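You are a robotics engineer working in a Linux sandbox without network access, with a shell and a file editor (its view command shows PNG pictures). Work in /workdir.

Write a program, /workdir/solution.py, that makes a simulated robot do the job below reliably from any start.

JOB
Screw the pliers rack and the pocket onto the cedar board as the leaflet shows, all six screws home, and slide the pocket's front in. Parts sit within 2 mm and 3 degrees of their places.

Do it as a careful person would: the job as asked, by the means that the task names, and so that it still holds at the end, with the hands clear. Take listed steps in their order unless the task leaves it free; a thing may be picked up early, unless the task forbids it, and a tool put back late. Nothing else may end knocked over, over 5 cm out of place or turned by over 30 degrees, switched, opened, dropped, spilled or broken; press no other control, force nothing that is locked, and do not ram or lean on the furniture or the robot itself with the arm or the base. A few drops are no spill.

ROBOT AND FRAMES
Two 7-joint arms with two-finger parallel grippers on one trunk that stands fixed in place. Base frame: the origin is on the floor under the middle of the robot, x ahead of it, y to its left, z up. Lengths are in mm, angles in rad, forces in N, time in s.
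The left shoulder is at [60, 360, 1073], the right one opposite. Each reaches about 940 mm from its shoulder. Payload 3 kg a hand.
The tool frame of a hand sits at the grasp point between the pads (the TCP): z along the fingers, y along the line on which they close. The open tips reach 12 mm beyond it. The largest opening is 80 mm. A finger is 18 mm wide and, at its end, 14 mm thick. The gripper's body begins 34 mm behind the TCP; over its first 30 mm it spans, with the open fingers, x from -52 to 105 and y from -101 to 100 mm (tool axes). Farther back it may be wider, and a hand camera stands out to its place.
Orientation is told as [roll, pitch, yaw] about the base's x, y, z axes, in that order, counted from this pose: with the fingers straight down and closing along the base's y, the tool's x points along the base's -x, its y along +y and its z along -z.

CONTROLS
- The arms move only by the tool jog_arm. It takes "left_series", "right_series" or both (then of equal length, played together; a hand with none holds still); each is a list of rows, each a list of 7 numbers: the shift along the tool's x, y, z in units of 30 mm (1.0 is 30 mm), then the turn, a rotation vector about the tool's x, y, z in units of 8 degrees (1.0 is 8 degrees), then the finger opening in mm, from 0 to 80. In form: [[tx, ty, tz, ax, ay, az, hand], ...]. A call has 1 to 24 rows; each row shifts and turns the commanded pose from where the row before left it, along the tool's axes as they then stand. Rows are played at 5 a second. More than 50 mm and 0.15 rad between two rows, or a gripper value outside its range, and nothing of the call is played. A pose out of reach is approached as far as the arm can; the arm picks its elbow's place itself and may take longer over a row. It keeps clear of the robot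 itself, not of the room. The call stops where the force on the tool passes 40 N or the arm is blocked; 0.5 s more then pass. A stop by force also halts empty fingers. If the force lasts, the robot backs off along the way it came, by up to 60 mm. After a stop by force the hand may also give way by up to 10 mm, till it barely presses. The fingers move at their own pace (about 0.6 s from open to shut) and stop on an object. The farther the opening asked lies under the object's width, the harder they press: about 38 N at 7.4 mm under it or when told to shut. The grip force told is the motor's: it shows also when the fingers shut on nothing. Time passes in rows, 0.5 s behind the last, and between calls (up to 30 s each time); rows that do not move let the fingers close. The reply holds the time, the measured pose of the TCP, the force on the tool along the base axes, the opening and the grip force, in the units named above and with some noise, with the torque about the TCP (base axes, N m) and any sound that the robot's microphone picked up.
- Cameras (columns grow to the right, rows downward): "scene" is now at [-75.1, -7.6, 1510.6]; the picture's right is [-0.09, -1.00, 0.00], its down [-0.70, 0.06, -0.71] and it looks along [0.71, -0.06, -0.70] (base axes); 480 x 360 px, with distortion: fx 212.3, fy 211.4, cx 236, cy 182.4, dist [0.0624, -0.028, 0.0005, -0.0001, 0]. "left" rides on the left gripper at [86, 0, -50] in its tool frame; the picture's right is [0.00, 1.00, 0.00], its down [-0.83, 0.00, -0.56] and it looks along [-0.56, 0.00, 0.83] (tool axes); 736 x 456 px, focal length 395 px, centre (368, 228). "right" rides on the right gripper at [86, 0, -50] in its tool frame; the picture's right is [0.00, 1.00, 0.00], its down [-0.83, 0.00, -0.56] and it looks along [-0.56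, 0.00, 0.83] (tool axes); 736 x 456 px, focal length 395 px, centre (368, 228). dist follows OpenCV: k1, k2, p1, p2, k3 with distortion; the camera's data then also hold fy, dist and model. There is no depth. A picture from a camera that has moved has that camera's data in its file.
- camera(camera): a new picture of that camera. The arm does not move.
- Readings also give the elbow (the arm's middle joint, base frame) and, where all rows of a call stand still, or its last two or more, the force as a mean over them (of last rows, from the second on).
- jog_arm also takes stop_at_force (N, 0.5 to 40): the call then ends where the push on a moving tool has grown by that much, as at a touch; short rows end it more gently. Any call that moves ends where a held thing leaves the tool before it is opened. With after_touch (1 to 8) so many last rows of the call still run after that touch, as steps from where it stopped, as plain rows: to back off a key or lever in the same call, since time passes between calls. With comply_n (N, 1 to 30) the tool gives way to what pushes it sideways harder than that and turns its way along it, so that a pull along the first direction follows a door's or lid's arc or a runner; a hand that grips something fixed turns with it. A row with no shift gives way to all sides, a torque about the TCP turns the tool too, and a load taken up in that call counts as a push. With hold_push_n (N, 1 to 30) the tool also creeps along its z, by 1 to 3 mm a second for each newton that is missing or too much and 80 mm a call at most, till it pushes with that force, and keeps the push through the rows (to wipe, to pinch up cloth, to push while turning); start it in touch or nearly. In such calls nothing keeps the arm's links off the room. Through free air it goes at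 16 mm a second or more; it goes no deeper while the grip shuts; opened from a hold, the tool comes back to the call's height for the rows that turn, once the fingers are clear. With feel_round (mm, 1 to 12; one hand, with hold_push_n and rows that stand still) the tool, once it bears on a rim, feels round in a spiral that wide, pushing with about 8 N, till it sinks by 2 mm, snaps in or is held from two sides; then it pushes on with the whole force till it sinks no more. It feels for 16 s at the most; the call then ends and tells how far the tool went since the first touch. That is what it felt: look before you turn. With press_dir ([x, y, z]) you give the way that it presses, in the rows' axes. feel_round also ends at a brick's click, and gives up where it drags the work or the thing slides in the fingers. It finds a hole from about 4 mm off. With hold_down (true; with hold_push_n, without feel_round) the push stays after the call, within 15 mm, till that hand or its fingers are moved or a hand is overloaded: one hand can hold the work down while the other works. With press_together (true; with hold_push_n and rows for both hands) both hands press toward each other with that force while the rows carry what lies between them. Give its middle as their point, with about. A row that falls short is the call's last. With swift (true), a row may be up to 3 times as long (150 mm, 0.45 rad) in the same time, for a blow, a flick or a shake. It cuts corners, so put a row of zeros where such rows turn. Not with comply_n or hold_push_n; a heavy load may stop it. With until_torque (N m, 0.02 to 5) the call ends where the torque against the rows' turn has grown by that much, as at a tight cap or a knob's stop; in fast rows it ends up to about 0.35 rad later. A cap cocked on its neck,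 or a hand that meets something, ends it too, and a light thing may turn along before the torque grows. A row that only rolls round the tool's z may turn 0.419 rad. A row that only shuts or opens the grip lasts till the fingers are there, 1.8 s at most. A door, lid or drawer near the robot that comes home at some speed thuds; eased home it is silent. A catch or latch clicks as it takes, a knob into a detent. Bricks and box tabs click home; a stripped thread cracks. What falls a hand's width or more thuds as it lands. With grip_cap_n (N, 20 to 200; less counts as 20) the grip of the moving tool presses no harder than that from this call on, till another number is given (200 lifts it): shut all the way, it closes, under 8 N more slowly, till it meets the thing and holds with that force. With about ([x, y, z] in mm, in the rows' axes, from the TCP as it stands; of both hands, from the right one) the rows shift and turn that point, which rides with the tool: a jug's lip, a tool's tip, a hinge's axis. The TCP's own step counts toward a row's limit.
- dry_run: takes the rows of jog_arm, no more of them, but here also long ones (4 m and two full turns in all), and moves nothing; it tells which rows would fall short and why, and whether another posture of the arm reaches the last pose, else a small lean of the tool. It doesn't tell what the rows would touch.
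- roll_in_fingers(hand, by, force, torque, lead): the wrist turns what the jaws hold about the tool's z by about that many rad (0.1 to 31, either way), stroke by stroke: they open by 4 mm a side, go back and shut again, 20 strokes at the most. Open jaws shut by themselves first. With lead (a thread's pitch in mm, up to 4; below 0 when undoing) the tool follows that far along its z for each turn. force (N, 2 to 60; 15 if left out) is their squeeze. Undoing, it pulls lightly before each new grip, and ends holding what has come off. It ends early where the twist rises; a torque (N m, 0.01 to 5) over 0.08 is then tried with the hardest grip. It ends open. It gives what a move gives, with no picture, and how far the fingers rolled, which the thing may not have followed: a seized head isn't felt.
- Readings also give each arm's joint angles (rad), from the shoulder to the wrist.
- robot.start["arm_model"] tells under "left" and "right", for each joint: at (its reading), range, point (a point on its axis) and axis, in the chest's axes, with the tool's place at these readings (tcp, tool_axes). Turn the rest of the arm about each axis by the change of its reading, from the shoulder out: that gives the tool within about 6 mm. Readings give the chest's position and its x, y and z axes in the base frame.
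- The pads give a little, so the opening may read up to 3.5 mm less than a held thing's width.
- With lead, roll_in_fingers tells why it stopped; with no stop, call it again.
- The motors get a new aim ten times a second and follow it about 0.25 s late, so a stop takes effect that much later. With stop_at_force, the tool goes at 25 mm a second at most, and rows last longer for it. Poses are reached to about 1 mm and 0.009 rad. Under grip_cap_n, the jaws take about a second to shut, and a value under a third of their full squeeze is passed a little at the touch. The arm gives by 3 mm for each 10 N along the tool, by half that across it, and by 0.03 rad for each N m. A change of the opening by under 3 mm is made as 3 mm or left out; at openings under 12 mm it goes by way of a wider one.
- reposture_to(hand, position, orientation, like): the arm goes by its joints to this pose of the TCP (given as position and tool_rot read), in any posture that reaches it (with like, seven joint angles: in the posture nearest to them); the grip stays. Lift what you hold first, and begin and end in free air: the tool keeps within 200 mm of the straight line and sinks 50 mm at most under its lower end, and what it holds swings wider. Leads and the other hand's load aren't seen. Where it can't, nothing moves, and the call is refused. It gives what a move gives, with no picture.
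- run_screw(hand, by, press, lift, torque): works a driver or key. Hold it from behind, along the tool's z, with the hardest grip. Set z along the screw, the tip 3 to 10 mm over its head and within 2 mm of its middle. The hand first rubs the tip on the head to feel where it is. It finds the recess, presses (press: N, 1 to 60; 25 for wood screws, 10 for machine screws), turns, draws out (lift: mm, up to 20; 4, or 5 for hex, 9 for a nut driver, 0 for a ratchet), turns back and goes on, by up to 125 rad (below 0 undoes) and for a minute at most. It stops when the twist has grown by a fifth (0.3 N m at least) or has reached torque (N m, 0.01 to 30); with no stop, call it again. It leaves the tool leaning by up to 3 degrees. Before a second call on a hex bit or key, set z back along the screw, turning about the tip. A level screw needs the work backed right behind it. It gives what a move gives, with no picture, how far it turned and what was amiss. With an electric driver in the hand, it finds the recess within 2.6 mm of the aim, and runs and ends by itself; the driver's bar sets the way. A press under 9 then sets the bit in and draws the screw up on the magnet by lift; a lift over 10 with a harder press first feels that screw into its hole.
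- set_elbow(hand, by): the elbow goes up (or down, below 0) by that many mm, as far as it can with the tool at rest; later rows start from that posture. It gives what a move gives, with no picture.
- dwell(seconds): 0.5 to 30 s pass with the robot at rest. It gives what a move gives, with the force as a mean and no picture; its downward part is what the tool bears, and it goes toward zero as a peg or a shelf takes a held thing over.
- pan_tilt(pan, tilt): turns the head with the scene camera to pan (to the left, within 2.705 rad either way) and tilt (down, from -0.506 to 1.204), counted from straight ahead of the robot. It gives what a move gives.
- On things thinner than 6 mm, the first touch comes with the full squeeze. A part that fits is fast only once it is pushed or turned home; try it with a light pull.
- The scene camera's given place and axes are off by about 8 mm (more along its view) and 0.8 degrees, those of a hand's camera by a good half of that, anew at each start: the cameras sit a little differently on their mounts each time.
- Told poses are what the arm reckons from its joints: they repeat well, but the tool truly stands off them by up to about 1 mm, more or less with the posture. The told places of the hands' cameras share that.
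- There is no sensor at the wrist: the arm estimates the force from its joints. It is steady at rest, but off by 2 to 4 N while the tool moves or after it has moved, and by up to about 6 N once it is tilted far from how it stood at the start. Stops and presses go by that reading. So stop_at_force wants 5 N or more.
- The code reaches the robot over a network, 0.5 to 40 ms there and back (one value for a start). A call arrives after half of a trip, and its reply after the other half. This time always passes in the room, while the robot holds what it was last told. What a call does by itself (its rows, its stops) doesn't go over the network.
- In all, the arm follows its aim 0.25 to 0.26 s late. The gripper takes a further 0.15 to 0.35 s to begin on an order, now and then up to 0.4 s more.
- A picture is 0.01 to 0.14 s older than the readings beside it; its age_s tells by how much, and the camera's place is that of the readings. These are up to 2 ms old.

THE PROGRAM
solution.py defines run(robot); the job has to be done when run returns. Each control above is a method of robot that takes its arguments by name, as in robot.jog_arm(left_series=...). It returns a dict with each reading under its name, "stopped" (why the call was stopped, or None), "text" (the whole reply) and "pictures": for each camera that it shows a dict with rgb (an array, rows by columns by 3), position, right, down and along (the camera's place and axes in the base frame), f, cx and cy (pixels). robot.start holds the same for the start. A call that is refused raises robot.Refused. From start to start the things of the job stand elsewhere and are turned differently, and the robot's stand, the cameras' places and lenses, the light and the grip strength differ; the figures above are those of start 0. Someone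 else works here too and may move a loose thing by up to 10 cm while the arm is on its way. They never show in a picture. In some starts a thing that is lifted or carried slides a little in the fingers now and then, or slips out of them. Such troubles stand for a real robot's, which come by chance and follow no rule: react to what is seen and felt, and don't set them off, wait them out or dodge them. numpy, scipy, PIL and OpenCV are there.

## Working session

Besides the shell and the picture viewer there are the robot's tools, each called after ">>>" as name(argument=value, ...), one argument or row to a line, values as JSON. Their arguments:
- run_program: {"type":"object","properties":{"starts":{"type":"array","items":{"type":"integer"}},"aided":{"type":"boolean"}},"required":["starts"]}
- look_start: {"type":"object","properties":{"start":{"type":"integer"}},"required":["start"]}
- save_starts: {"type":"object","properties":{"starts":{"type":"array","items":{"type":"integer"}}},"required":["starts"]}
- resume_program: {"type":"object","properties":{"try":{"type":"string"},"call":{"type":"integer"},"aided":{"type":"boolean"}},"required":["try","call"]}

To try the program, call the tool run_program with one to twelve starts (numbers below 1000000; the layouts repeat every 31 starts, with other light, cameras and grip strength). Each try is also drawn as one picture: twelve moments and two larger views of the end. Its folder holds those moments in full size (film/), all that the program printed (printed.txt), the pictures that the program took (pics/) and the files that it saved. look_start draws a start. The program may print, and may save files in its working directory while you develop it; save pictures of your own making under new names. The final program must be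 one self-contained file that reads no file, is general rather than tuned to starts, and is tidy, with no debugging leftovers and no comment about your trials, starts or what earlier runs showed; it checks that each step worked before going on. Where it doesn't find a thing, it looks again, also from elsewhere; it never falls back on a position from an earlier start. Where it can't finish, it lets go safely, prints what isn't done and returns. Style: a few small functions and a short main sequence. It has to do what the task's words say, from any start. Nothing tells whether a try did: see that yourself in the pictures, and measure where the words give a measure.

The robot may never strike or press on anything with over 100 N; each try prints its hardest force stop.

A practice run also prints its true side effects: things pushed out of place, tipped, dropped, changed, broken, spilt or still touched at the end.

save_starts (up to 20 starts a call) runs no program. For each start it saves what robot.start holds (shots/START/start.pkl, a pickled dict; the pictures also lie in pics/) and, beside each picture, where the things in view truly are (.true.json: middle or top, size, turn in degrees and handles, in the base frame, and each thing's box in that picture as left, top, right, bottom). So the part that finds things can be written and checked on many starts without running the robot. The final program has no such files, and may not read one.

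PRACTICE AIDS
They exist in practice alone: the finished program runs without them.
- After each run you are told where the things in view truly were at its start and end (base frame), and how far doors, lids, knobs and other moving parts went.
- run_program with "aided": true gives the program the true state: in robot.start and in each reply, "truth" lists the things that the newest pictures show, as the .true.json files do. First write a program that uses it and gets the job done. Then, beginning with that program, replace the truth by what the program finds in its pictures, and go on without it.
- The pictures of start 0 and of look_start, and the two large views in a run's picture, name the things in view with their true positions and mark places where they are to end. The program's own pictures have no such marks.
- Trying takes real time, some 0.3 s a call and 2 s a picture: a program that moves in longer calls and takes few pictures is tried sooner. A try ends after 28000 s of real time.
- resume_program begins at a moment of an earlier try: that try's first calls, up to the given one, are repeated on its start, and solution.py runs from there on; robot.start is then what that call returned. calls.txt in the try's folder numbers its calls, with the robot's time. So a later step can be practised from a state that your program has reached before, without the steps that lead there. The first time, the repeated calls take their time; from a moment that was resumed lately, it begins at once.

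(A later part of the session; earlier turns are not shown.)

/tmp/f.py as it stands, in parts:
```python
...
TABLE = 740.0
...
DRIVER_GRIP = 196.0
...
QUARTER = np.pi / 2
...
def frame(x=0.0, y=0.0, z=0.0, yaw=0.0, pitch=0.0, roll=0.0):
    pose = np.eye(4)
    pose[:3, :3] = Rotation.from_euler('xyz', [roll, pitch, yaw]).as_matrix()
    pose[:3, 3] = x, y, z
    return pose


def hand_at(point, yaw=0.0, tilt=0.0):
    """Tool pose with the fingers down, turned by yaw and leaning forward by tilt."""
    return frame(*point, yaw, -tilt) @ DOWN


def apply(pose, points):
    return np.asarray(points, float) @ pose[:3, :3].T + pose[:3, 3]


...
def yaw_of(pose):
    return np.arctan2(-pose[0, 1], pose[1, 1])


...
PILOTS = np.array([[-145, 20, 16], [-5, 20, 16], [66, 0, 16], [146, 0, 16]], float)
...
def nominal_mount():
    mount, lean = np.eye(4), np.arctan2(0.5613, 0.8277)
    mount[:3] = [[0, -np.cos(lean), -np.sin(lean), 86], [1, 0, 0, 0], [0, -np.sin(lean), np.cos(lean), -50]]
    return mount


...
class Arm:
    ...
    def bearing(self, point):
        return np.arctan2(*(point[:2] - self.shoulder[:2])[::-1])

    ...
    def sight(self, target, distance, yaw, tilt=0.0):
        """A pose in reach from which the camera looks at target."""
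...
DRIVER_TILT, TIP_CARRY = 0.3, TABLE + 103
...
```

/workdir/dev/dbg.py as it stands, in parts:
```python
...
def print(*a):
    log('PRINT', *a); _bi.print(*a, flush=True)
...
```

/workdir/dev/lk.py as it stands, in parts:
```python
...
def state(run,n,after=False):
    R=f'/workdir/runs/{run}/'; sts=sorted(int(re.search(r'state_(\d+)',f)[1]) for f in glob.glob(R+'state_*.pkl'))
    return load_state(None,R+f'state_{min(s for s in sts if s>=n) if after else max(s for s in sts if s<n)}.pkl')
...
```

```bash
cd /workdir; grep -v '^  #' runs/089_start272/trace.txt | grep -v -E '^confirm|settle|STATE|^marks' | cut -c1-170 | awk '/=== STEP place the left spacer/{f=1} f' | head -150
```

```text
=== STEP place the left spacer
ends 0.94
grasp [0.0, -0.4, 0.7, 0.15, 0.0, 0.0] [0.2, -0.6, -0.1, -0.06, -0.01, 0.29] 0.95
hold spacer [0.1, -0.0, -0.1, -0.0, -0.23, 0.1] 0.97 0.95
proud -1.19 (np.float64(0.8035023936985566), np.float64(1.2770878081562387))
ends 0.92
mounted spacer [0.5, -0.2, -0.5, 0.24, -0.13, -0.28] [0.72 0.63 0.93]
=== STEP drive a screw of the left spacer
driver in holder 0.3 [-1.6, 1.6, 0.0, 0.0, 0.0, 0.0] 1.0
bias [0.9, 0.0, -2.1, 0.0, 0.0, 0.0] [-0.3, 0.2, 0.0, 0.0, 0.33, -0.09]
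driver [0.0, -0.1, 0.0, 0.0, -0.0, -0.06] tip in tool [58.34, 0.38, 187.61]
heads [[0.97, 0.05], [0.94, 0.06], [0.93, 0.03], [0.95, 0.08], [0.92, 0.04], [0.89, 0.03]]
   aimed [ 0.3 -0.2 -3.1]
   pressed [ 1.3 -0.   2.9]
driver [0.1, 0.2, -0.1, 0.0, -0.02, 0.07] tip in tool [58.3, 0.57, 187.73]
heads [[0.04, 0.97], [0.95, 0.07], [0.94, 0.05], [0.94, 0.06], [0.9, 0.04], [0.89, 0.02]]
driver [0.2, -0.2, -0.1, 0.0, -0.04, -0.08] tip in tool [58.18, 0.38, 187.89]
place [-0.2, -0.3, 0.0, 0.19, 0.0, 0.0]
   rests [-0.5  0.8 27.6]
   rests [ 0.5  0.6 27.6]
   rests [-0.6 -1.7 27.5]
   rests [-0.3 -1.2 27.5]
   rests [-0.1  0.9 29.8]
   rests [-0.1  0.1 29. ]
   rests [-1.2  0.5 27.6]
   rests [-0.8 -0.  27.6]
   rests [ 1.1 -0.6 29.5]
   rests [ 0.5 -0.9 28.6]
   rests [-0.8  0.9 27.5]
   rests [-0.3  1.4 27.5]
   rests [-1.6 -1.6 27.5]
   rests [-1.5 -2.1 27.5]
   rests [ 2.4  1.1 30. ]
   rests [ 1.5  0.9 29.8]
   rests [-2.3  1.2 27.7]
   rests [-2.   0.9 27.7]
   rests [ 1.6 -1.6 29.9]
   rests [-0.5 -2.  29.8]
   rests [ 0.3  2.  30. ]
   rests [ 0.3  2.  30. ]
   rests [-2.5 -0.6 18.4]
   rests [-0.1 -1.1  6.9]
   driving 15 [ 2.  -2.3  6.5] 0
   driving 15 [2.3 0.5 6.7] 0
   rests [-1.1 -0.   6.9]
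   driving 15 [-1.5 -0.   5.5] 0
   driving 15 [-1.5  0.4  4. ] 0
aim error [-1.1 -0.   0.6]
   driving 19 [-1.6  0.1  1.4] 0
   driving 19 [-1.3  0.1 -1. ] 0
   driving 29 [-1.   0.1 -2.2] 0
   driving 29 [-0.8  0.3 -2.2] 0
screwed [0.77]
driver [-2.6, 0.2, -0.1, 0.0, 0.72, 0.06] tip in tool [60.74, 0.6, 187.22]
moved [-0.2 -1.7  2.2] local [-144.7, -0.3, 16.0, 89.52, 0.0, 0.0]
=== STEP place the right spacer
ends 0.93
grasp [-0.1, -0.7, 0.8, 0.41, 0.0, 0.0] [-0.3, -0.7, 1.1, 0.17, 0.13, -0.23] 0.77
hold spacer [0.2, 0.0, -0.0, 0.08, -0.5, -0.03] 0.78 0.95
proud -0.89 (np.float64(0.6887447128584556), np.float64(1.0211511473623887))
ends 0.93
mounted spacer [0.3, -0.2, -0.3, 0.12, -0.07, 0.36] [0.5  0.43 0.91]
=== STEP drive a screw of the right spacer
driver [-0.1, -0.0, 0.1, -0.0, 0.01, -0.0] tip in tool [60.76, 0.57, 187.11]
heads [[0.04, 0.97], [0.93, 0.09], [0.91, 0.04], [0.95, 0.06], [0.91, 0.05], [0.93, 0.03]]
   aimed [-0.1 -0.1 -2.9]
   pressed [3.  0.2 3. ]
driver [0.0, -0.0, -0.1, 0.0, -0.01, -0.0] tip in tool [60.77, 0.55, 187.21]
heads [[0.03, 0.94], [0.94, 0.09], [0.03, 0.95], [0.94, 0.03], [0.9, 0.08], [0.94, 0.06]]
driver [0.0, 0.0, -0.0, 0.0, -0.0, 0.01] tip in tool [60.77, 0.58, 187.22]
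place [-0.1, -0.4, 0.0, 0.27, 0.0, 0.0]
   rests [ 0.4 -0.6 27.3]
   rests [ 0.8  0.4 27.3]
   rests [-0.  -0.3 27.3]
   rests [-0.5 -1.1 27.4]
   rests [ 1.4  1.3 27.4]
   rests [ 1.9  1.3 27.3]
   rests [-2.5 -0.4 17.6]
   rests [-1.6  0.1  7.1]
   driving 15 [-3.2 -0.2  5.5] 0
   driving 15 [-2.9  0.1  3.6] 0
aim error [-1.6  0.1  0.8]
   driving 19 [-2.3  0.6  1.1] 0
   driving 29 [-1.8  0.6 -2.4] 0
   driving 29 [-1.4  0.7 -2.4] 0
screwed [0.28]
driver [-3.3, 0.4, -0.2, 0.0, 0.89, 0.1] tip in tool [63.97, 0.96, 186.35]
moved [-0.8 -0.8  1.1] local [-4.9, -0.3, 16.0, 89.38, 0.0, 0.0]
=== STEP place the bar
ends 0.93
grasp [-0.0, 0.4, 1.1, 0.05, 0.0, 0.0] [0.3, 0.5, 1.3, 0.2, -0.18, -0.48] 0.97
hold pliers bar [-0.0, -0.1, -0.1, 0.03, 0.02, -0.19] 0.97 0.97
proud -1.07 (np.float64(0.6615939977673643), np.float64(1.188894430106302))
ends 0.92
mounted pliers bar [0.9, -0.7, 0.3, -0.03, -0.26, -0.07] [1.17 0.76 0.97]
=== STEP start a screw of the bar
driver [-0.0, -0.2, 0.0, -0.0, 0.01, -0.07] tip in tool [64.0, 0.73, 186.32]
heads [[0.04, 0.98], [0.92, 0.08], [0.04, 0.99], [0.93, 0.04], [0.88, 0.06], [0.84, 0.07]]
   aimed [-0.2  0.4 -3.4]
   pressed [ 2.  -0.6  2.8]
driver [-0.1, -0.1, -0.0, -0.0, 0.02, -0.03] tip in tool [64.07, 0.59, 186.3]
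heads [[0.03, 0.97], [0.01, 0.87], [0.04, 0.98], [0.93, 0.07], [0.87, 0.06], [0.95, 0.04]]
driver [-0.2, 0.1, 0.1, 0.0, 0.05, 0.04] tip in tool [64.21, 0.72, 186.12]
place [-0.9, 0.1, 0.0, 0.04, 0.0, 0.0]
   rests [-0.5  1.1 27.8]
   rests [ 0.5  1.8 27.8]
   rests [-0.7  0.9 27.9]
   rests [-1.4 -1.1 27.8]
   rests [ 0.8  2.  28.2]
   rests [-1.4  3.1 28. ]
   rests [-1.4  0.7 27.9]
   rests [-1.6  0.7 27.9]
   rests [ 0.   1.  30.3]
   rests [ 1.1  1.  30.3]
   rests [-1.8  1.8 29.6]
   rests [-1.7  2.9 28. ]
   rests [-2.  -1.  28.1]
   rests [-0.8  0.1 28.1]
   rests [ 0.7  2.1 30.5]
   rests [ 0.7  1.1 30.4]
   rests [-2.2  3.  28.2]
   rests [-2.9  0.7 28.3]
   rests [-0.4 -0.8 29.9]
   rests [-0.1 -1.2 28.2]
   rests [-0.6  3.3 30.4]
   rests [ 0.4  4.  30.5]
   rests [-3.4 -0.6 18.7]
   rests [-0.4  0.9 16.4]
   rests [-0.   1.8 16.3]
   rests [-0.9 -1.  16.6]
   rests [-0.8  1.4 16.5]
   rests [-2.2  0.3 16.3]
   rests [ 0.6 -0.6 16.5]
   rests [-1.   2.3 16.7]
   rests [-3.1 -2.4 16.6]
   rests [ 1.4  0.9 16.6]
   rests [-2.8  0.7 16.7]
   rests [-0.4 -1.9 16.5]
   rests [-0.5  1.8 16.5]
   rests [-3.7 -1.6 16.5]
   rests [ 1.1 -0.6 16.5]
PRINT Trying to start a screw of the bar: the screw has not found its pilot hole.
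=== STEP get ready
PRINT Not done: start a screw of the bar
```

```bash
cd /workdir; cat > dev/thr.py <<'E'
import glob,re,sys,numpy as np
runs=sorted(sum((glob.glob(f'/workdir/runs/{r}_start*/trace.txt') for r in sys.argv[1:]),[]))
for f in runs:
    out=[];cur=None
    for l in open(f):
        if l.startswith('=== STEP'):
            cur=None
            if 'screw' in l: cur=dict(top=[],ent=None,pil=[],err=None); out.append(cur)
        m=re.match(r'   rests \[(.*)\]',l)
        if m and cur is not None:
            p=np.array(m[1].split(),float)
            if cur['ent'] is None:
                if p[2]>22: cur['top'].append(p)
                else: cur['ent']=p
            else: cur['pil'].append(p)
        m=re.match(r'aim error \[(.*)\]',l)
        if m and cur is not None: cur['err']=np.array(m[1].split(),float)
    errs=[c['err'][:2] for c in out if c['err'] is not None]
    print(f.split('/')[3][-12:].replace('_start','_'),' '.join(f"{len(c['top'])}/{len(c['pil'])}" for c in out).ljust(44),np.median(errs,0).round(1) if errs else '')
E
python3 dev/thr.py 081 082 087 089
```

```text
081_225 0/1 0/1 0/2 0/2 0/1 0/1 0/1                  [-0.3  0.3]
081_226 0/1 0/1 0/1 0/1 0/1 0/1 0/1                  [-0.  -0.4]
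081_227 0/1 0/1 0/1 0/1 0/1 0/1 0/1                  [-0.1  0.4]
081_228 0/1 0/1 0/1 0/1 0/1 0/1 0/1                  [-0.5  0.3]
081_229 0/1 0/1 0/1 0/1 0/1 0/1 0/1                  [-0.7  0. ]
081_230 0/1 0/1 0/1 0/1 0/1 0/1 0/1                  [0.8 1.1]
081_231 0/1 0/1 0/1 0/2 0/1 0/1 0/1                  [-0.4  0.2]
081_232 2/1 0/1 0/2 0/1 0/1 0/1 0/1                  [-1.  -0.5]
081_233 0/1 1/1 0/1 0/1 0/1 0/1 0/1                  [0.2 0.6]
081_234 0/0 0/0 0/0 0/1 0/1 0/1 0/1 0/1 0/1 0/1      [-1.5 -0.2]
081_235 0/1 0/1 0/1 0/1 0/1 0/1 0/1                  [0.2 0.6]
081_236 1/1 0/1 0/1 0/1 0/1 0/1 0/1                  [-1.4 -0.6]
082_237 0/1 2/1 0/1 0/1 0/1 0/1 0/1                  [-0.4 -0.4]
082_238 0/1 0/1 0/1 0/1 0/1                          [-0.5 -0.8]
082_239 0/0 0/1 0/1 0/1 0/1 0/1 0/1 1/1              [ 0.2 -1. ]
082_240 0/1 0/1 0/1 0/1 0/1 0/1 0/1                  [-0.8  0. ]
082_241 0/1 0/1 0/1 0/1 0/1 0/1 0/1                  [-0.3 -0.3]
082_242 1/1 0/1 0/1 0/1 0/1 0/1 1/1                  [-1.8 -1.2]
082_243 0/1 0/1 0/1 0/2 0/1 0/1 0/1                  [-0.4  0.1]
082_244 0/1 0/1 0/1 0/1 0/1 0/1 0/1                  [0.8 0.6]
082_245 0/0 0/1 0/1 0/1 0/1 0/1 0/1 0/1              [0.  0.2]
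082_246 0/0 0/1 0/1 0/2 0/1 0/1 0/1 1/1              [-0.4  0.5]
082_247 0/1 0/1 0/1 0/1 0/1 0/1 0/1                  [ 0.  -0.1]
082_248 0/1 0/1 0/1 0/1 0/1 0/1 0/1                  [-0.4  0. ]
087_249 0/1 0/1 0/1 0/1 0/1 0/1 0/1                  [-0.3  0. ]
087_250 0/1 0/1 0/1 1/1 0/1 0/1 2/1                  [-1.8 -0.6]
087_251 0/1 0/1 0/1 0/1 0/1 0/1 0/1                  [0.7 0.6]
087_252 0/1 0/1 0/1 0/1 0/1 0/1 0/1                  [0.4 0.6]
087_253 0/1 0/1 0/1 0/1 0/1 0/1 0/1                  [-0.2  0.2]
087_254 0/1 0/1 0/1 0/1 0/1 0/1 0/1                  [0.5 0.2]
087_255 0/1 0/1 0/1 0/1 0/1 0/1 0/1                  [-0.2  0.9]
087_256 0/1 0/1 2/1 6/1 0/1 0/1 0/1                  [-0.8 -0.2]
087_257 0/1 0/1 0/1 0/1 0/1 0/1 0/1                  [-0.  -0.2]
087_258 0/1 0/1 0/1 0/1 0/1 0/1 6/1                  [-0.2  0.2]
087_259 0/1 0/1 0/1 0/1 0/1 0/1 0/1                  [-0.3  0.2]
087_260 0/1 0/1 0/1 0/1 0/1 0/1 0/1                  [-0.  -0.1]
089_272 22/2 6/1 22/14                               [-1.4  0. ]
```

```bash
cd /workdir; grep -v -E "^  #[0-9]+ jog" runs/089_start272/trace.txt | grep -E "camera|confirm board|calib|mount |STEP|PRINT|confirm (screw stand|tool)|^cal" | cut -c1-150 | awk '/camera/{side=$4; next} {print side, $0}' | head -70; sed -n '/^def calibrate/,/^def [a-z_]*(/p' dev/p3.py
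```

```text
 === STEP get ready
'right'} calib right 20 [0.17, 2.2, 2.38, -0.36, -1.97, 1.01, -1.63, 8.68, 1.07, -2.82] [0.11 0.36 0.49]
'left'} calib left 20 [0.23, 4.67, -3.13, -0.2, 1.12, -0.57, 1.78, -2.0, 0.48, 2.58] [0.11 0.34 0.45]
'right'} confirm board [823.5, -39.6, 741.6, -84.71] [3.93 0.01 0.93 0.81] 
'right'} confirm tool block [797.2, -359.1, 740.0, -83.95] [4.96 0.   0.93 0.79] 
'right'} confirm screw stand [630.9, -269.4, 740.0, -92.61] [4.31 0.   0.97 0.78] 
'left'} confirm board [819.4, -39.0, 740.9, -83.94] [1.05 0.   0.96 0.85] 
'left'} confirm board [667.9, 40.3, 741.1, -84.99] [1.27 0.   0.96 0.83] 
'left'} === STEP place the left spacer
'left'} confirm board [669.6, 40.7, 741.1, -84.97] [1.81 0.   0.91 0.69] 
'left'} confirm board [669.4, 40.4, 741.1, -85.03] [0.39 0.   0.97 0.69] 
'left'} === STEP drive a screw of the left spacer
'right'} confirm tool block [796.8, -358.3, 740.0, -83.88] [0.91 0.   0.88 0.63] 
'right'} confirm tool block [796.8, -358.3, 740.0, -83.88] [0.   0.   0.88 0.63] 
'right'} confirm screw stand [629.5, -270.2, 740.0, -92.67] [1.55 0.   0.99 0.78] 
'right'} confirm screw stand [628.4, -271.7, 740.0, -91.51] [1.95 0.02 0.99 0.8 ] 
'right'} confirm board [669.9, 41.7, 742.3, -85.83] [1.8  0.01 0.97 0.84] 
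'right'} confirm board [669.9, 41.8, 742.2, -85.93] [0.22 0.   0.96 0.83] 
'right'} === STEP place the right spacer
'left'} confirm board [668.8, 40.3, 740.6, -85.12] [2.43 0.01 0.95 0.63] 
'left'} confirm board [668.7, 40.2, 740.7, -85.09] [0.21 0.   0.97 0.67] 
'left'} === STEP drive a screw of the right spacer
'right'} confirm screw stand [631.5, -272.1, 740.0, -91.51] [3.15 0.   0.99 0.8 ] 
'right'} confirm screw stand [628.0, -273.1, 740.0, -90.88] [3.59 0.01 0.99 0.8 ] 
'right'} confirm board [671.4, 41.2, 741.7, -85.91] [3.08 0.01 0.91 0.84] 
'right'} confirm board [671.1, 41.7, 741.1, -85.92] [0.85 0.   0.95 0.81] 
'right'} === STEP place the bar
'left'} confirm board [668.8, 41.3, 740.9, -85.11] [2.38 0.01 0.87 0.51] 
'left'} confirm board [668.4, 41.4, 740.8, -85.13] [0.36 0.   0.82 0.66] 
'left'} === STEP start a screw of the bar
'right'} confirm screw stand [628.0, -273.4, 740.0, -90.86] [0.37 0.   0.99 0.8 ] 
'right'} confirm screw stand [627.4, -274.5, 740.0, -90.73] [1.19 0.   0.98 0.82] 
'right'} confirm board [670.4, 42.5, 741.8, -85.9] [2.4  0.01 0.91 0.83] 
'right'} PRINT Trying to start a screw of the bar: the screw has not found its pilot hole.
'right'} === STEP get ready
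'right'} confirm board [669.1, 40.2, 741.4, -85.08] [2.65 0.01 0.74 0.85] 
'right'} confirm tool block [794.7, -358.4, 740.0, -83.83] [2.16 0.   0.96 0.88] 
'right'} confirm screw stand [626.8, -273.0, 740.0, -90.66] [1.62 0.   0.96 0.74] 
'right'} PRINT Not done: start a screw of the bar
def calibrate(bench, arm):
    """Works out how the hand's camera sits on its mount, from several looks at the pilot holes."""
    board, arm.mount = bench.board, nominal_mount()
    start = raised(board.pose, TABLE - board.pose[2, 3])
    target = apply(start, [-55 if bench.use(arm) is bench.left else 50, 10, 16])
    ahead, dots = (arm.bearing(target) + yaw_of(start) + QUARTER) / 2, []
    for turn, distance, tilt in [(0, 340, -0.3), (0.8, 270, 0), (0, 270, 0.25), (-0.8, 270, 0), (0, 210, -0.2)]:
        arm.travel(arm.sight(target, distance, ahead + turn, tilt), 0)
        dots += pilots_seen(arm.look(bench.things), board)
    require(len(dots) >= 10, 'the pilot holes of the board are not seen')

    def misses(numbers):
        arm.mount = nominal_mount() @ frame(*numbers[:3], *numbers[3:6] / 200)
        board.put(start @ frame(*numbers[6:9], numbers[9] / 200))
        seen = [(view.on_plane(pixel, board.pose[2, 3] + hole[2]) - apply(board.pose, hole))[:2]
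                for view, hole, pixel in dots]
        return np.concatenate([np.arcsinh(4 * np.ravel(seen)) / 4, 0.02 * numbers[:6], 0.2 * numbers[8:9]])

    result = least_squares(misses, np.zeros(10))
    log('calib', arm.side, len(dots), result.x.round(2).tolist(), np.percentile(np.abs(result.fun[:-7]), [50, 90, 100]).round(2))
    require(np.percentile(np.abs(misses(result.x)), 70) < 0.4, f'the looks of the {arm.side} camera do not agree')
    board.put(raised(board.pose, TABLE - board.pose[2, 3]))
    arm.calibrated = True


def sights_of(arm, part):
```

```bash
cd /workdir; cat dev/p3.py
```

```text
# ---------------------------------------------------------------- finding the things

PARTS = [BAR, FRONT, SPACER, SPACER, BLOCK, BLOCK]
OUTLOOKS = [(500, 220, 1100, 0), (540, 340, 1060, 0.25), (560, 140, 1080, 0), (560, 380, 1060, 0),
            (420, 260, 1140, 0.15)]  # the left hand's place and tilt; the right hand mirrors it


class Bench:
    """The robot's two arms and what is known of the table and the things on it."""

    def __init__(self, robot):
        self.robot, self.table, self.outlooks = robot, Table(), itertools.cycle(OUTLOOKS)
        self.arms = self.left, self.right = Arm(robot, 'left'), Arm(robot, 'right')
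        self.things = [Thing(shape) for shape in (BOARD, HOLDER, STAND, *PARTS)]
        self.board, self.holder, self.stand = self.things[:3]
        self.aim_errors, self.driver_astray = [np.zeros(3)], False

    def all(self, kind):
        return [thing for thing in self.things if thing.kind is kind]

    def loose(self):
        return [thing for thing in self.things if thing.kind in PARTS and thing.carrier is None]

    def held(self, arm):
        return next((thing for thing in self.things if thing.carrier is arm), None)

    def use(self, arm):
        """Gets the other arm out of this one's way."""
        (self.left if arm is self.right else self.right).retire()
        if arm.wound_up:
            arm.retire()
        return arm

    def drop(self, thing):
        """Notes that a thing has slipped out of the fingers."""
        thing.lose()
        if thing.kind is DRIVER:
            self.things.remove(thing)
            self.driver_astray = True

    def lost(self):
        return [thing for thing in self.things if thing.local is NOWHERE]

    def part_at(self, *places):
        """The part that is mounted at one of these places of the board, if there is one."""
        return next((part for part in self.things for place in places
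                     if part.carrier is self.board and apart(part.local, place)[0] < 14), None)


def move_both(bench, ways, pace=40.0, **options):
    """Takes both hands through their poses in step."""
    poses = [[arm.pose] for arm in bench.arms]
    for goals in zip(*ways):
        count = max(arm.steps(way[-1], goal, pace) for arm, way, goal in zip(bench.arms, poses, goals))
        for arm, way, goal in zip(bench.arms, poses, goals):
            way += arm.way(way[-1], goal, count)
    series = {f'{arm.side}_series': arm.rows(way[1:] + way[-1:]) for arm, way in zip(bench.arms, poses)}
    for first in range(0, len(poses[0]), 24):
        reply = bench.robot.jog_arm(**{name: rows[first:first + 24] for name, rows in series.items()}, **options)
        for arm in bench.arms:
            arm.note(reply)
        require(not reply['stopped'], str(reply['stopped']).split(';')[0])


def find_lost(bench, views):
    """Gives the lost things the places where these views show them."""
    for kind in dict.fromkeys(thing.kind for thing in bench.lost()):
        lost = [thing for thing in bench.lost() if thing.kind is kind]
        found = [seen for view in views for shape in lost[0].forms for seen in sightings(view, shape, bench.table)]
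        for _, seen in sorted(found, key=lambda sighting: -sighting[0]):
            in_reach = kind not in PARTS or norm(seen.middle - bench.left.shoulder) < 1040
            if lost and in_reach and all(seen.gap(other) > -6 for other in bench.things if other.carrier is None):
                lost[-1].shape = seen.shape
                lost.pop().put(seen.pose)
                log('found', kind.name, desc(seen.pose)[:4], round(_, 2), '' if seen.shape is kind else 'SIDEWAYS')


def look_at(bench, point, distance, yaw):
    """A view of that point by the left camera."""
    arm = bench.use(bench.left)
    arm.travel(arm.sight(point, distance, yaw), CARRY + 40)
    return arm.look(bench.things)


def search_near(bench, part):
    """Looks for a dropped part by its edges alone, since it may lie on wood of its own colour."""
    x, y, _ = part.last_seen
    target = np.array([x, y, TABLE + 20])
    views = [look_at(bench, target, 250, bench.left.bearing(target) + turn) for turn in (-0.5, 0.5)]
    tops = {round(thing.top) for thing in bench.things if thing.distance(target) < 70}
    levels = {TABLE} | {top for top in tops if top < TABLE + 55}
    yaws = np.arange(0, 2 * np.pi if part.kind is FRONT else np.pi, 0.32)
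    places, found = grid(frame(x, y), 48, 16).reshape(-1, 3), []
    for guess in map(Thing, part.forms):
        fits = [fit(views[0], guess, 11, start=frame(*place + level * UP, yaw))
                for place, level, yaw in itertools.product(places, levels, yaws)]
        for pose, _ in sorted(fits, key=lambda found: -found[1] * share_shown(views[0], guess, found[0]))[:25]:
            for view in views * 2:
                pose = fit(view, guess, 2, fine=ANYHOW, start=pose)[0]
            merit = sum(fit(view, guess, 0, start=pose)[1] * share_shown(view, guess, pose) for view in views)
            log('near', desc(pose), round(_, 2), round(merit, 2))
            if merit > 1.15 and all(twin.distance(pose[:3, 3]) > 0 for twin in bench.all(part.kind)):
                found.append((merit, guess.shape, pose))
    if found:
        _, part.shape, pose = max(found, key=lambda sighting: sighting[0])
        part.put(pose)


def survey(bench):
    """Checks the places of the known things and finds the others, from one outlook after another."""
    unchecked = [thing for thing in bench.things if thing.carrier is None and thing not in bench.lost()]
    for x, y, z, tilt in itertools.islice(bench.outlooks, len(OUTLOOKS)):
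        over_table = 600 if bench.all(DRIVER) else x
        move_both(bench, [[hand_at((x, y, z), 0, tilt)], [hand_at((over_table, -y, z), 0, tilt)]])
        views = [arm.look(bench.things) for arm in bench.arms]
        for view in views:
            bench.table.extend(view)
        for thing in list(unchecked):
            facing = [view for view in views if share_shown(view, thing, thing.pose) > 0.65]
            if facing:
                unchecked.remove(thing)
                facing.sort(key=lambda view: apart(view.tool, thing.pose))
                if not any(confirm(view, thing, 10) for view in facing):
                    thing.lose()
        find_lost(bench, views)
        if not bench.lost():
            return
    for part in bench.lost():
        if part.kind in PARTS and part.last_seen is not None:
            search_near(bench, part)
    require(not bench.lost(), 'not found: ' + ', '.join(thing.shape.name for thing in bench.lost()))


def pilots_seen(view, board):
    """The board's pilot holes that the view shows, with their pixels; the camera may sit far off its place."""
    starts = [frame(*shift * view.camera[:3, 2]) @ board.pose for shift in range(-24, 25, 8)]
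    pose, match = best_of(fit(view, board, 14, fine=ANYHOW, start=start) for start in starts)
    dots = [(view, hole, pilot_pixel(view, board, pose, hole)) for hole in PILOTS if match > 0.5]
    return [dot for dot in dots if dot[2] is not None]


def calibrate(bench, arm):
    """Works out how the hand's camera sits on its mount, from several looks at the pilot holes."""
    board, arm.mount = bench.board, nominal_mount()
    start = raised(board.pose, TABLE - board.pose[2, 3])
    target = apply(start, [-55 if bench.use(arm) is bench.left else 50, 10, 16])
    ahead, dots = (arm.bearing(target) + yaw_of(start) + QUARTER) / 2, []
    for turn, distance, tilt in [(0, 340, -0.3), (0.8, 270, 0), (0, 270, 0.25), (-0.8, 270, 0), (0, 210, -0.2)]:
        arm.travel(arm.sight(target, distance, ahead + turn, tilt), 0)
        dots += pilots_seen(arm.look(bench.things), board)
    require(len(dots) >= 10, 'the pilot holes of the board are not seen')

    def misses(numbers):
        arm.mount = nominal_mount() @ frame(*numbers[:3], *numbers[3:6] / 200)
        board.put(start @ frame(*numbers[6:9], numbers[9] / 200))
        seen = [(view.on_plane(pixel, board.pose[2, 3] + hole[2]) - apply(board.pose, hole))[:2]
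                for view, hole, pixel in dots]
        return np.concatenate([np.arcsinh(4 * np.ravel(seen)) / 4, 0.02 * numbers[:6], 0.2 * numbers[8:9]])

    result = least_squares(misses, np.zeros(10))
    log('calib', arm.side, len(dots), result.x.round(2).tolist(), np.percentile(np.abs(result.fun[:-7]), [50, 90, 100]).round(2))
    require(np.percentile(np.abs(misses(result.x)), 70) < 0.4, f'the looks of the {arm.side} camera do not agree')
    board.put(raised(board.pose, TABLE - board.pose[2, 3]))
    arm.calibrated = True


def sights_of(arm, part):
    """Poses from which the camera sees a spacer's top or both sides of a block; none if they are out of reach."""
    try:
        return [arm.sight(part.middle, 190, arm.facing(part, 0) + turn, tilt)
                for turn, tilt in ([(-0.7, 0.15), (0.7, 0.15)] if part.kind is BLOCK else [(0, -0.2)])]
    except Setback:
        return []


def inspect(bench, part):
    """Looks at a spacer or block to tell which way round it lies; False if its countersink is not on top."""
    arm, holes, grooves = bench.use(bench.left), [], []
    for sight in sights_of(arm, part):
        arm.travel(sight, TABLE + 90)
        view = arm.look(bench.things)
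        expect(view, part, 12)
        ways_round = [part.pose, part.pose @ frame(yaw=np.pi)]
        holes.append([hole_radius(view, pose @ frame(20 * (part.kind is SPACER), 0, 20)) for pose in ways_round])
        grooves.append([groove_shade(view, part, pose) for pose in ways_round])
    log('marks', part.shape.name, np.round(holes, 1).tolist(), np.round(grooves, 2).tolist())
    if len(part.forms) > 1 and (part.shape is not part.kind or np.max(holes) < 3.2):
        return False
    marks = np.max(grooves if part.kind is BLOCK else holes, axis=0)
    part.put(ways_round[marks.argmax()])
    part.known = marks.max() > 1.3 * marks.min() + 0.06
    return True
```

```bash
cd /workdir; cat > dev/yawd.py <<'E'
import glob,re,sys,numpy as np
runs=sorted(sum((glob.glob(f'/workdir/runs/{r}_start*/trace.txt') for r in sys.argv[1:]),[]))
rows=[]
for f in runs:
    side=None; last={}; d=None; errs=[]; cal={}
    for l in open(f):
        m=re.match(r"  #\d+ camera \{'camera': '(\w+)'",l)
        if m: side=m[1]
        if l.startswith('calib'): cal[l.split()[1]]=eval(re.search(r'\[.*?\]',l)[0])
        if l.startswith('confirm board'): last[side]=np.array(eval(re.search(r'\[.*?\]',l)[0]))
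        if l.startswith('place ') and d is None: d=last['right']-last['left']
        m=re.match(r'aim error \[(.*)\]',l)
        if m: errs.append(np.array(m[1].split(),float))
    if d is None or not errs: continue
    e=np.median(errs,0)
    rows.append([*d,*e,*cal['right'][:6]])
    print(f.split('/')[3].replace('_start','_'),d.round(1),e.round(1),cal['right'][:6])
rows=np.array(rows); print('mean',rows.mean(0).round(2)); print('std',rows.std(0).round(2)); print(np.corrcoef(rows.T)[4:7].round(2))
E
python3 dev/yawd.py 081 082 087 089
```

```text
081_225 [ 0.  -2.   1.6 -0. ] [-0.3  0.3 -0.1] [-7.92, 4.94, -10.36, 0.51, -0.55, 0.14]
081_226 [-0.5 -0.9  1.9 -0. ] [-0.  -0.4 -0.2] [-1.3, 6.36, 8.5, -1.24, -1.03, -0.09]
081_227 [ 1.2 -1.  -0.5  0.2] [-0.1  0.4  0.4] [0.58, 0.55, 8.54, -1.12, -2.01, 1.08]
081_228 [-0.3 -0.9  0.2 -0.2] [-0.5  0.3  0.2] [-1.23, -3.04, 4.05, -0.32, -0.83, -0.92]
081_229 [ 0.3 -0.1  1.5 -0.2] [-0.7  0.  -0.4] [0.15, 0.67, -7.34, -0.03, -0.33, 0.94]
081_230 [ 1.9 -0.1  0.3  0.2] [ 0.8  1.1 -0.4] [0.16, -3.37, -5.73, 0.61, 2.11, -1.06]
081_231 [-0.4  0.7 -0.5 -0.1] [-0.4  0.2 -0.6] [3.79, 1.66, -9.55, 0.42, 0.63, 1.51]
081_232 [ 0.2  0.7  3.3 -0.3] [-1.  -0.5 -0.1] [0.83, 1.67, -2.62, -2.07, -2.15, 1.12]
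081_233 [-0.9 -1.3 -0.5 -0.2] [ 0.2  0.6 -0.2] [0.52, -1.09, -8.67, 0.07, 0.26, 0.6]
081_234 [ 0.1  2.  -0.2 -0. ] [-1.5 -0.2  0.3] [4.96, -3.64, -9.91, 2.62, -2.57, 0.65]
081_235 [ 0.9 -0.3 -0.2  0.3] [ 0.2  0.6 -0. ] [-7.04, -1.31, 0.26, -0.66, -0.27, -1.07]
081_236 [-2.2 -0.2  1.  -0.5] [-1.4 -0.6  0.5] [3.94, 2.21, -4.15, 1.75, -0.98, 0.05]
082_237 [ 0.1 -0.5  0.8 -0. ] [-0.4 -0.4  0.4] [2.75, 0.09, 11.78, -0.25, 1.43, -0.82]
082_238 [-0.8 -0.1  0.1 -0.4] [-0.5 -0.8  0. ] [2.01, -3.41, 4.77, 1.12, 0.08, -0.72]
082_239 [-0.8 -0.1  0.4 -0.2] [ 0.2 -1.   0.6] [-5.5, 3.51, -9.08, 0.41, 0.21, 0.13]
082_240 [ 0.  -0.2 -0.4 -0. ] [-0.8  0.   0.5] [-1.92, -1.49, -4.41, 1.07, -1.44, 1.1]
082_241 [-0.5 -0.1  0.7  0.2] [-0.3 -0.3 -0.2] [-0.63, -3.04, -2.62, 0.22, 0.03, -1.4]
082_242 [ 1.5  0.4 -0.6  0.2] [-1.8 -1.2  0.3] [2.16, 3.9, -5.81, -0.09, 1.29, -0.1]
082_243 [ 0.4  1.4  1.1 -0.1] [-0.4  0.1 -0.6] [0.1, -3.73, -4.39, -0.04, 0.44, -0.3]
082_244 [-0.4 -1.2 -1.2  0.2] [ 0.8  0.6 -0.1] [-1.77, 4.18, 0.56, -0.42, -0.44, 1.01]
082_245 [-0.9 -0.1 -0.5 -0.1] [0.  0.2 0.5] [-0.61, 1.36, 1.25, -0.72, 0.86, -0.34]
082_246 [-2.4 -1.7 -1.6 -0. ] [-0.4  0.5  0.8] [-1.48, 1.79, 1.65, 0.62, 0.4, -0.05]
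082_247 [ 0.2  0.3 -1.5  0. ] [ 0.  -0.1 -0.2] [-1.56, 2.97, -2.86, -1.71, -0.15, 0.69]
082_248 [ 0.6 -0.1 -0.6  0.1] [-0.4  0.   0.4] [-2.22, 2.09, -2.63, -0.28, 1.01, -0.5]
087_249 [-1.2  0.8  0.4 -0. ] [-0.3  0.   0.5] [-0.37, 0.45, -3.51, -1.12, -0.37, 0.22]
087_250 [-1.2  1.7 -0.1 -0.5] [-1.8 -0.6  0.6] [1.08, 2.88, 1.13, 3.75, -1.95, 0.3]
087_251 [-1.4  0.1  0.7 -0.4] [ 0.7  0.6 -0.7] [3.0, 3.61, -11.79, 2.33, -0.53, 1.01]
087_252 [ 1.6  0.1 -1.2  0.4] [ 0.4  0.6 -0.5] [4.05, -1.47, -5.62, -1.79, 0.1, 0.64]
087_253 [-0.4 -0.1  0.  -0.1] [-0.2  0.2  0.4] [-1.7, -0.36, -6.89, 1.37, 0.26, -0.15]
087_254 [-0.1  0.5  0.3  0.1] [ 0.5  0.2 -0.1] [-0.27, -0.7, 3.37, -1.29, 1.11, -0.23]
087_255 [ 0.2 -0.8 -1.8 -0.2] [-0.2  0.9 -0.4] [-3.93, 2.87, 1.91, 1.07, 0.8, 1.37]
087_256 [ 1.4 -0.7  0.7  0.2] [-0.8 -0.2  0.4] [-3.04, 1.24, -0.03, 0.41, 0.2, 0.3]
087_257 [ 0.4  0.4  1.  -0. ] [-0.  -0.2  0.1] [-5.85, 0.14, 2.56, -0.13, -1.19, -1.64]
087_258 [-0.2  0.  -0.2 -0. ] [-0.2  0.2  1.1] [-0.13, 2.75, 1.39, 1.35, -0.3, -0.67]
087_259 [-1.3 -1.2 -0.2  0.1] [-0.3  0.2 -0.2] [2.27, -3.42, -0.88, -0.2, -0.54, -0.88]
087_260 [-0.7  0.5  0.5 -0.2] [-0.  -0.1 -0.2] [-4.65, 0.7, -3.83, -0.61, -0.59, 0.62]
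089_272 [ 0.5  1.3  1.2 -0.8] [-1.4  0.   0.7] [0.17, 2.2, 2.38, -0.36, -1.97, 1.01]
mean [-0.14 -0.08  0.16 -0.07 -0.33  0.03  0.1  -0.56  0.67 -1.85  0.14 -0.24
  0.1 ]
std [0.97 0.88 1.03 0.25 0.65 0.51 0.43 3.03 2.63 5.54 1.23 1.06 0.81]
[[ 0.04 -0.41 -0.22  0.42  1.    0.62 -0.42 -0.27 -0.05 -0.01 -0.35  0.42
  -0.12]
 [ 0.15 -0.34 -0.36  0.25  0.62  1.   -0.34 -0.13 -0.2  -0.09 -0.1   0.19
   0.14]
 [-0.19  0.01 -0.11 -0.17 -0.42 -0.34  1.   -0.09  0.18  0.33  0.21 -0.2
  -0.17]]
```

```bash
cd /workdir; sed -n '/^def nominal_mount/,/^def /p;/^def told_turn/,/^def /p;/^class View/,/^def /p;/^def pilot_pixel/,/^def /p;/^def fit_board/,/^def /p;/^def confirm/,/^def /p;/^PILOTS/p' dev/p1.py
```

```text
PILOTS = np.array([[-145, 20, 16], [-5, 20, 16], [66, 0, 16], [146, 0, 16]], float)
def nominal_mount():
    mount, lean = np.eye(4), np.arctan2(0.5613, 0.8277)
    mount[:3] = [[0, -np.cos(lean), -np.sin(lean), 86], [1, 0, 0, 0], [0, -np.sin(lean), np.cos(lean), -50]]
    return mount


def told_turn(picture):
def told_turn(picture):
    """The tool's orientation that goes with the camera axes told in a picture."""
    axes = np.column_stack([picture[key] for key in ('right', 'down', 'along')])
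    return Rotation.from_matrix(axes @ nominal_mount()[:3, :3].T).as_matrix()


def table_colour(picture):
class View:
    """A picture of a hand's camera. The fingers and the known things hide parts of it."""

    def __init__(self, picture, arm, things):
        self.arm, self.tool, self.things, self.focal = arm, arm.pose, things, picture['f']
        self.centre = np.array([picture['cx'], picture['cy']]) - 0.5
        self.image = cv2.GaussianBlur(np.asarray(picture['rgb'], np.float32), (0, 0), 0.7)
        self.fingers = [box(24, 34, 14, y=side * (arm.opening / 2 + 15), bottom=-40) for side in (-1, 1)]

    @property
    def camera(self):
        return self.tool @ self.arm.mount

    def project(self, points):
        local = apply(inv(self.camera), points)
        return self.centre + self.focal * local[..., :2] / np.maximum(local[..., 2:], 1.0)

    def on_plane(self, pixels, height):
        """The points at that height which these pixels show."""
        flat = (np.asarray(pixels, float) - self.centre) / self.focal
        rays = np.concatenate([flat, np.ones_like(flat[..., :1])], -1) @ self.camera[:3, :3].T
        return self.camera[:3, 3] + rays * (height - self.camera[2, 3]) / np.minimum(rays[..., 2:], -0.05)

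    def sample(self, pixels):
        pixels = pixels.astype(np.float32)
        return cv2.remap(self.image, pixels[..., 0], pixels[..., 1], cv2.INTER_LINEAR, borderMode=cv2.BORDER_REPLICATE)

    def likeness(self, points, tint):
        """How well the colours at a grid of points agree with a tint (0 to 1)."""
        rgb = self.sample(self.project(points))
        logs = np.log((rgb + 6) / self.arm.table_colour)
        misfit = np.dstack([-np.diff(logs), logs[..., 0]]) - tint
        overexposed = (rgb[..., [0, 1, 0]] > 240) & (misfit < 0)
        return np.exp(-((misfit / np.where(overexposed, 3, 1) / [0.14, 0.18, 0.6]) ** 2).sum(-1))

    def pieces(self, thing):
        """The thing and what is mounted on it: their poses in its frame and their shapes."""
        return [(np.eye(4), thing.shape)] + [(part.local, part.shape) for part in self.things if part.carrier is thing]

    def shows(self, points, thing=None, place=None):
        """Which points lie in the picture with nothing in front of them, with that thing taken to be at place."""
        pixels = self.project(points)
        seen = np.all((pixels > 4) & (pixels < np.array(self.image.shape[1::-1]) - 5), axis=-1)
        others = [(other.pose, other.shape.solids) for other in self.things
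                  if thing is None or thing not in (other, other.carrier)]
        own = [(place @ local, shape.solids) for local, shape in self.pieces(thing)] if thing else []
        for pose, solids in [(self.tool, self.fingers), *others, *own]:
            eye = apply(inv(pose), self.camera[:3, 3])
            rays = apply(inv(pose), points) - eye + 1e-9
            for low, high in solids:
                a, b = (low + 0.2 - eye) / rays, (high - 0.2 - eye) / rays
                seen &= np.minimum(a, b).max(-1).clip(0) > np.minimum(np.maximum(a, b).min(-1), 1)
        return seen


def grid(pose, half, step):
def fit_board(view, board, reach):
    """The board's height is fitted too: it is so large that a small error of the camera shows at its edges."""
    starts = [raised(board.pose, TABLE + error - board.pose[2, 3]) for error in (0, -1.5, 1.5)]
    return best_of(fit(view, board, reach, fine=LEVEL, start=start) for start in starts)


def face_of(shape, pose):
def confirm(view, thing, reach=6.0):
    """Corrects the thing's pose by the view; False if the view does not show it there."""
    fits = []
    for shape in thing.forms:
        thing.shape = shape
        if shape is BOARD:
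            pose, match = fit_board(view, thing, reach)
        else:
            pose, match = fit(view, thing, reach)
            match = max(match, fit(view, thing, 0, LEVEL, start=pose)[1])
        fits.append((match, tint_match(view, thing, pose), pose, shape))
    match, tint, pose, thing.shape = max(fits, key=lambda found: found[0])
    log('confirm', thing.shape.name, desc(pose)[:4], np.round([*apart(pose, thing.pose), match, tint], 2), '' if thing.shape is thing.kind else 'SIDEWAYS')
    if match < (0.55 if thing.shape is BOARD else 0.45) or match + tint < 0.9:
        return False
    thing.put(pose, thing.carrier)
    return True


def insist(found, thing):
def pilot_pixel(view, board, pose, hole):
    """Where the picture shows that pilot hole, a dark dot, of a board near that pose; None if it does not."""
    points = grid(pose @ frame(*hole), 7, 0.2)
    if not view.shows(points[::70, ::70] + 4 * UP, board, pose).all():
        return None
    red = view.sample(view.project(points))[..., 0]
    smooth = cv2.GaussianBlur(np.log(red + 10), (0, 0), 5)
    xx, yy, xy = (cv2.Sobel(smooth, -1, *order)[14:-14, 14:-14] for order in ((2, 0), (0, 2), (1, 1)))
    hollow = (xx + yy) / 2 - np.hypot((xx - yy) / 2, xy)
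    if hollow.max() < 0.006:
        return None
    i, j = np.unravel_index(hollow.argmax(), hollow.shape)
    patch, places = red[i:i + 29, j:j + 29], points[i:i + 29, j:j + 29]
    weights = (0.85 * np.median(patch) - patch).clip(1e-6) * (norm(places - places[14, 14], axis=-1) < 2.8)
    return view.project(np.average(places.reshape(-1, 3), axis=0, weights=weights.ravel()))
```

```bash
cd /workdir/dev; cat > calsim.py <<'E'
from lk import *
b=state('089_start272',10**9); arm=b.right; rng=np.random.default_rng(0)
start=frame(790,-30,TABLE,np.radians(-92)); target=apply(start,[50,10,16]); ahead=(arm.bearing(target)+yaw_of(start)+QUARTER)/2
def poses(spec):
    arm.mount=nominal_mount(); out=[]
    for turn,d,tilt,*off in spec:
        o=frame(yaw=ahead+turn)[:3,:3]@(list(off)+[0,0,0])[:3]
        out.append(arm.sight(target+o,d,ahead+turn,tilt))
    return out
def proj(cam,p): l=apply(inv(cam),p); return l[...,:2]/l[...,2:]
def plane(cam,f,h):
    r=np.r_[f,1]@cam[:3,:3].T; return cam[:3,3]+r*(h-cam[2,3])/r[2]
def trial(P):
    true=nominal_mount()@frame(*rng.normal(0,[3,3,5]),*rng.normal(0,0.005,3)); dots=[]
    for p in P:
        t=p@frame(*rng.normal(0,0.35,3),*rng.normal(0,0.0007,3))
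        for h in PILOTS:
            f=proj(t@true,apply(start,h))
            if abs(f[0])<0.88 and -0.53<f[1]<0.4: dots.append((p,h,f+rng.normal(0,0.15/395,2)))
    def misses(n):
        m=nominal_mount()@frame(*n[:3],*n[3:6]/200); B=start@frame(*n[6:9],n[9]/200)
        s=[(plane(p@m,f,B[2,3]+16)-apply(B,h))[:2] for p,h,f in dots]
        return np.concatenate([np.arcsinh(4*np.ravel(s))/4,0.02*n[:6],0.2*n[8:9]])
    n=least_squares(misses,np.zeros(10)).x; m=nominal_mount()@frame(*n[:3],*n[3:6]/200)
    hand=hand_at((660,100,TIP_CARRY+DRIVER_GRIP),0.6,0.3); f=np.array([0.42,-0.33])
    tip=lambda m:plane(hand@m,proj(hand@true,plane(hand@true,f,776)),776)
    return [*(tip(m)-tip(true))[:2],np.degrees(n[9]/200),len(dots)]
base=[(0,340,-0.3),(0.8,270,0),(0,270,0.25),(-0.8,270,0),(0,210,-0.2)]
for name,spec in dict(base=base,
  x2=base+[(0,290,0,-90),(0,290,0,110)],
  y2=base+[(0,290,0,0,-110),(0,290,0,0,110)],
  xy2=base+[(0,290,0.2,90,-110),(0,290,0.2,90,110)],
  xy2b=base+[(0,290,0.2,90,-110),(0,290,-0.1,-70,110)],
  xy4=base+[(0.4,290,0.2,90,-110),(-0.4,290,0.2,90,110),(0,290,-0.1,-70,110),(0,290,-0.1,-70,-110)],
  rep=[(0,340,-0.3),(0.8,270,0,60,90),(0,270,0.25,70),(-0.8,270,0,60,-90),(0,210,-0.2)],
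  rep2=[(0,340,-0.3),(0.8,270,0,60,-90),(0,270,0.25,70),(-0.8,270,0,60,90),(0,210,-0.2)],
  ).items():
    P=poses(spec); r=np.array([trial(P) for _ in range(60)]); print(name,np.sqrt((r**2).mean(0)).round(2))
E
timeout 550 python3 calsim.py
```

```text
base [ 0.63  1.08  0.29 19.98]
x2 [ 0.42  0.84  0.15 27.55]
y2 [ 0.49  0.79  0.19 26.92]
xy2 [ 0.48  0.77  0.16 25.9 ]
xy2b [ 0.6   1.04  0.16 26.9 ]
xy4 [ 0.49  0.85  0.1  33.8 ]
rep [ 0.84  0.8   0.25 18.  ]
rep2 [ 0.66  1.07  0.19 18.98]
```

```bash
cd /workdir/dev; python3 - <<'E'
import re
s=open('calsim.py').read()
i=s.index('for name,spec in dict(')
s=s[:i]+'''for name,spec in dict(base=base,
  a=base+[(0,290,0,-90),(0,330,0,90)],
  b=base+[(0,290,0,-100),(0,340,0,120)],
  c=base+[(0,300,0.25,-130),(0,340,0,120)],
  d=base[:1]+[(0,340,0,120)]+base[1:2]+[(0,270,0.25,-110)]+base[3:],
  e=[(0,340,0,120)]+base[1:2]+[(0,270,0.25,-110)]+base[3:],
  ).items():
    rng=np.random.default_rng(1);P=poses(spec); r=np.array([trial(P) for _ in range(150)]); print(name,np.sqrt((r**2).mean(0)).round(2), [(p[:3,3]-target*[1,1,0]).round().astype(int).tolist() for p in P])
'''
open('calsim.py','w').write(s)
E
timeout 550 python3 calsim.py
```

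```text
base [ 0.64  1.03  0.28 19.91] [[-56, -9, 1004], [-37, -54, 929], [-105, -17, 908], [-53, 39, 929], [-19, -3, 882]]
a [ 0.6   1.01  0.2  27.91] [[-56, -9, 1004], [-37, -54, 929], [-105, -17, 908], [-53, 39, 929], [-19, -3, 882], [-165, -27, 946], [-9, -2, 979]]
b [ 0.59  0.98  0.17 27.91] [[-56, -9, 1004], [-37, -54, 929], [-105, -17, 908], [-53, 39, 929], [-19, -3, 882], [-174, -29, 946], [4, 1, 982]]
c [ 0.57  0.86  0.16 27.91] [[-56, -9, 1004], [-37, -54, 929], [-105, -17, 908], [-53, 39, 929], [-19, -3, 882], [-255, -42, 928], [4, 1, 982]]
d [ 0.47  0.93  0.16 23.95] [[-56, -9, 1004], [4, 1, 982], [-37, -54, 929], [-214, -35, 908], [-53, 39, 929], [-19, -3, 882]]
e [ 0.55  0.81  0.17 19.91] [[4, 1, 982], [-37, -54, 929], [-214, -35, 908], [-53, 39, 929], [-19, -3, 882]]
```

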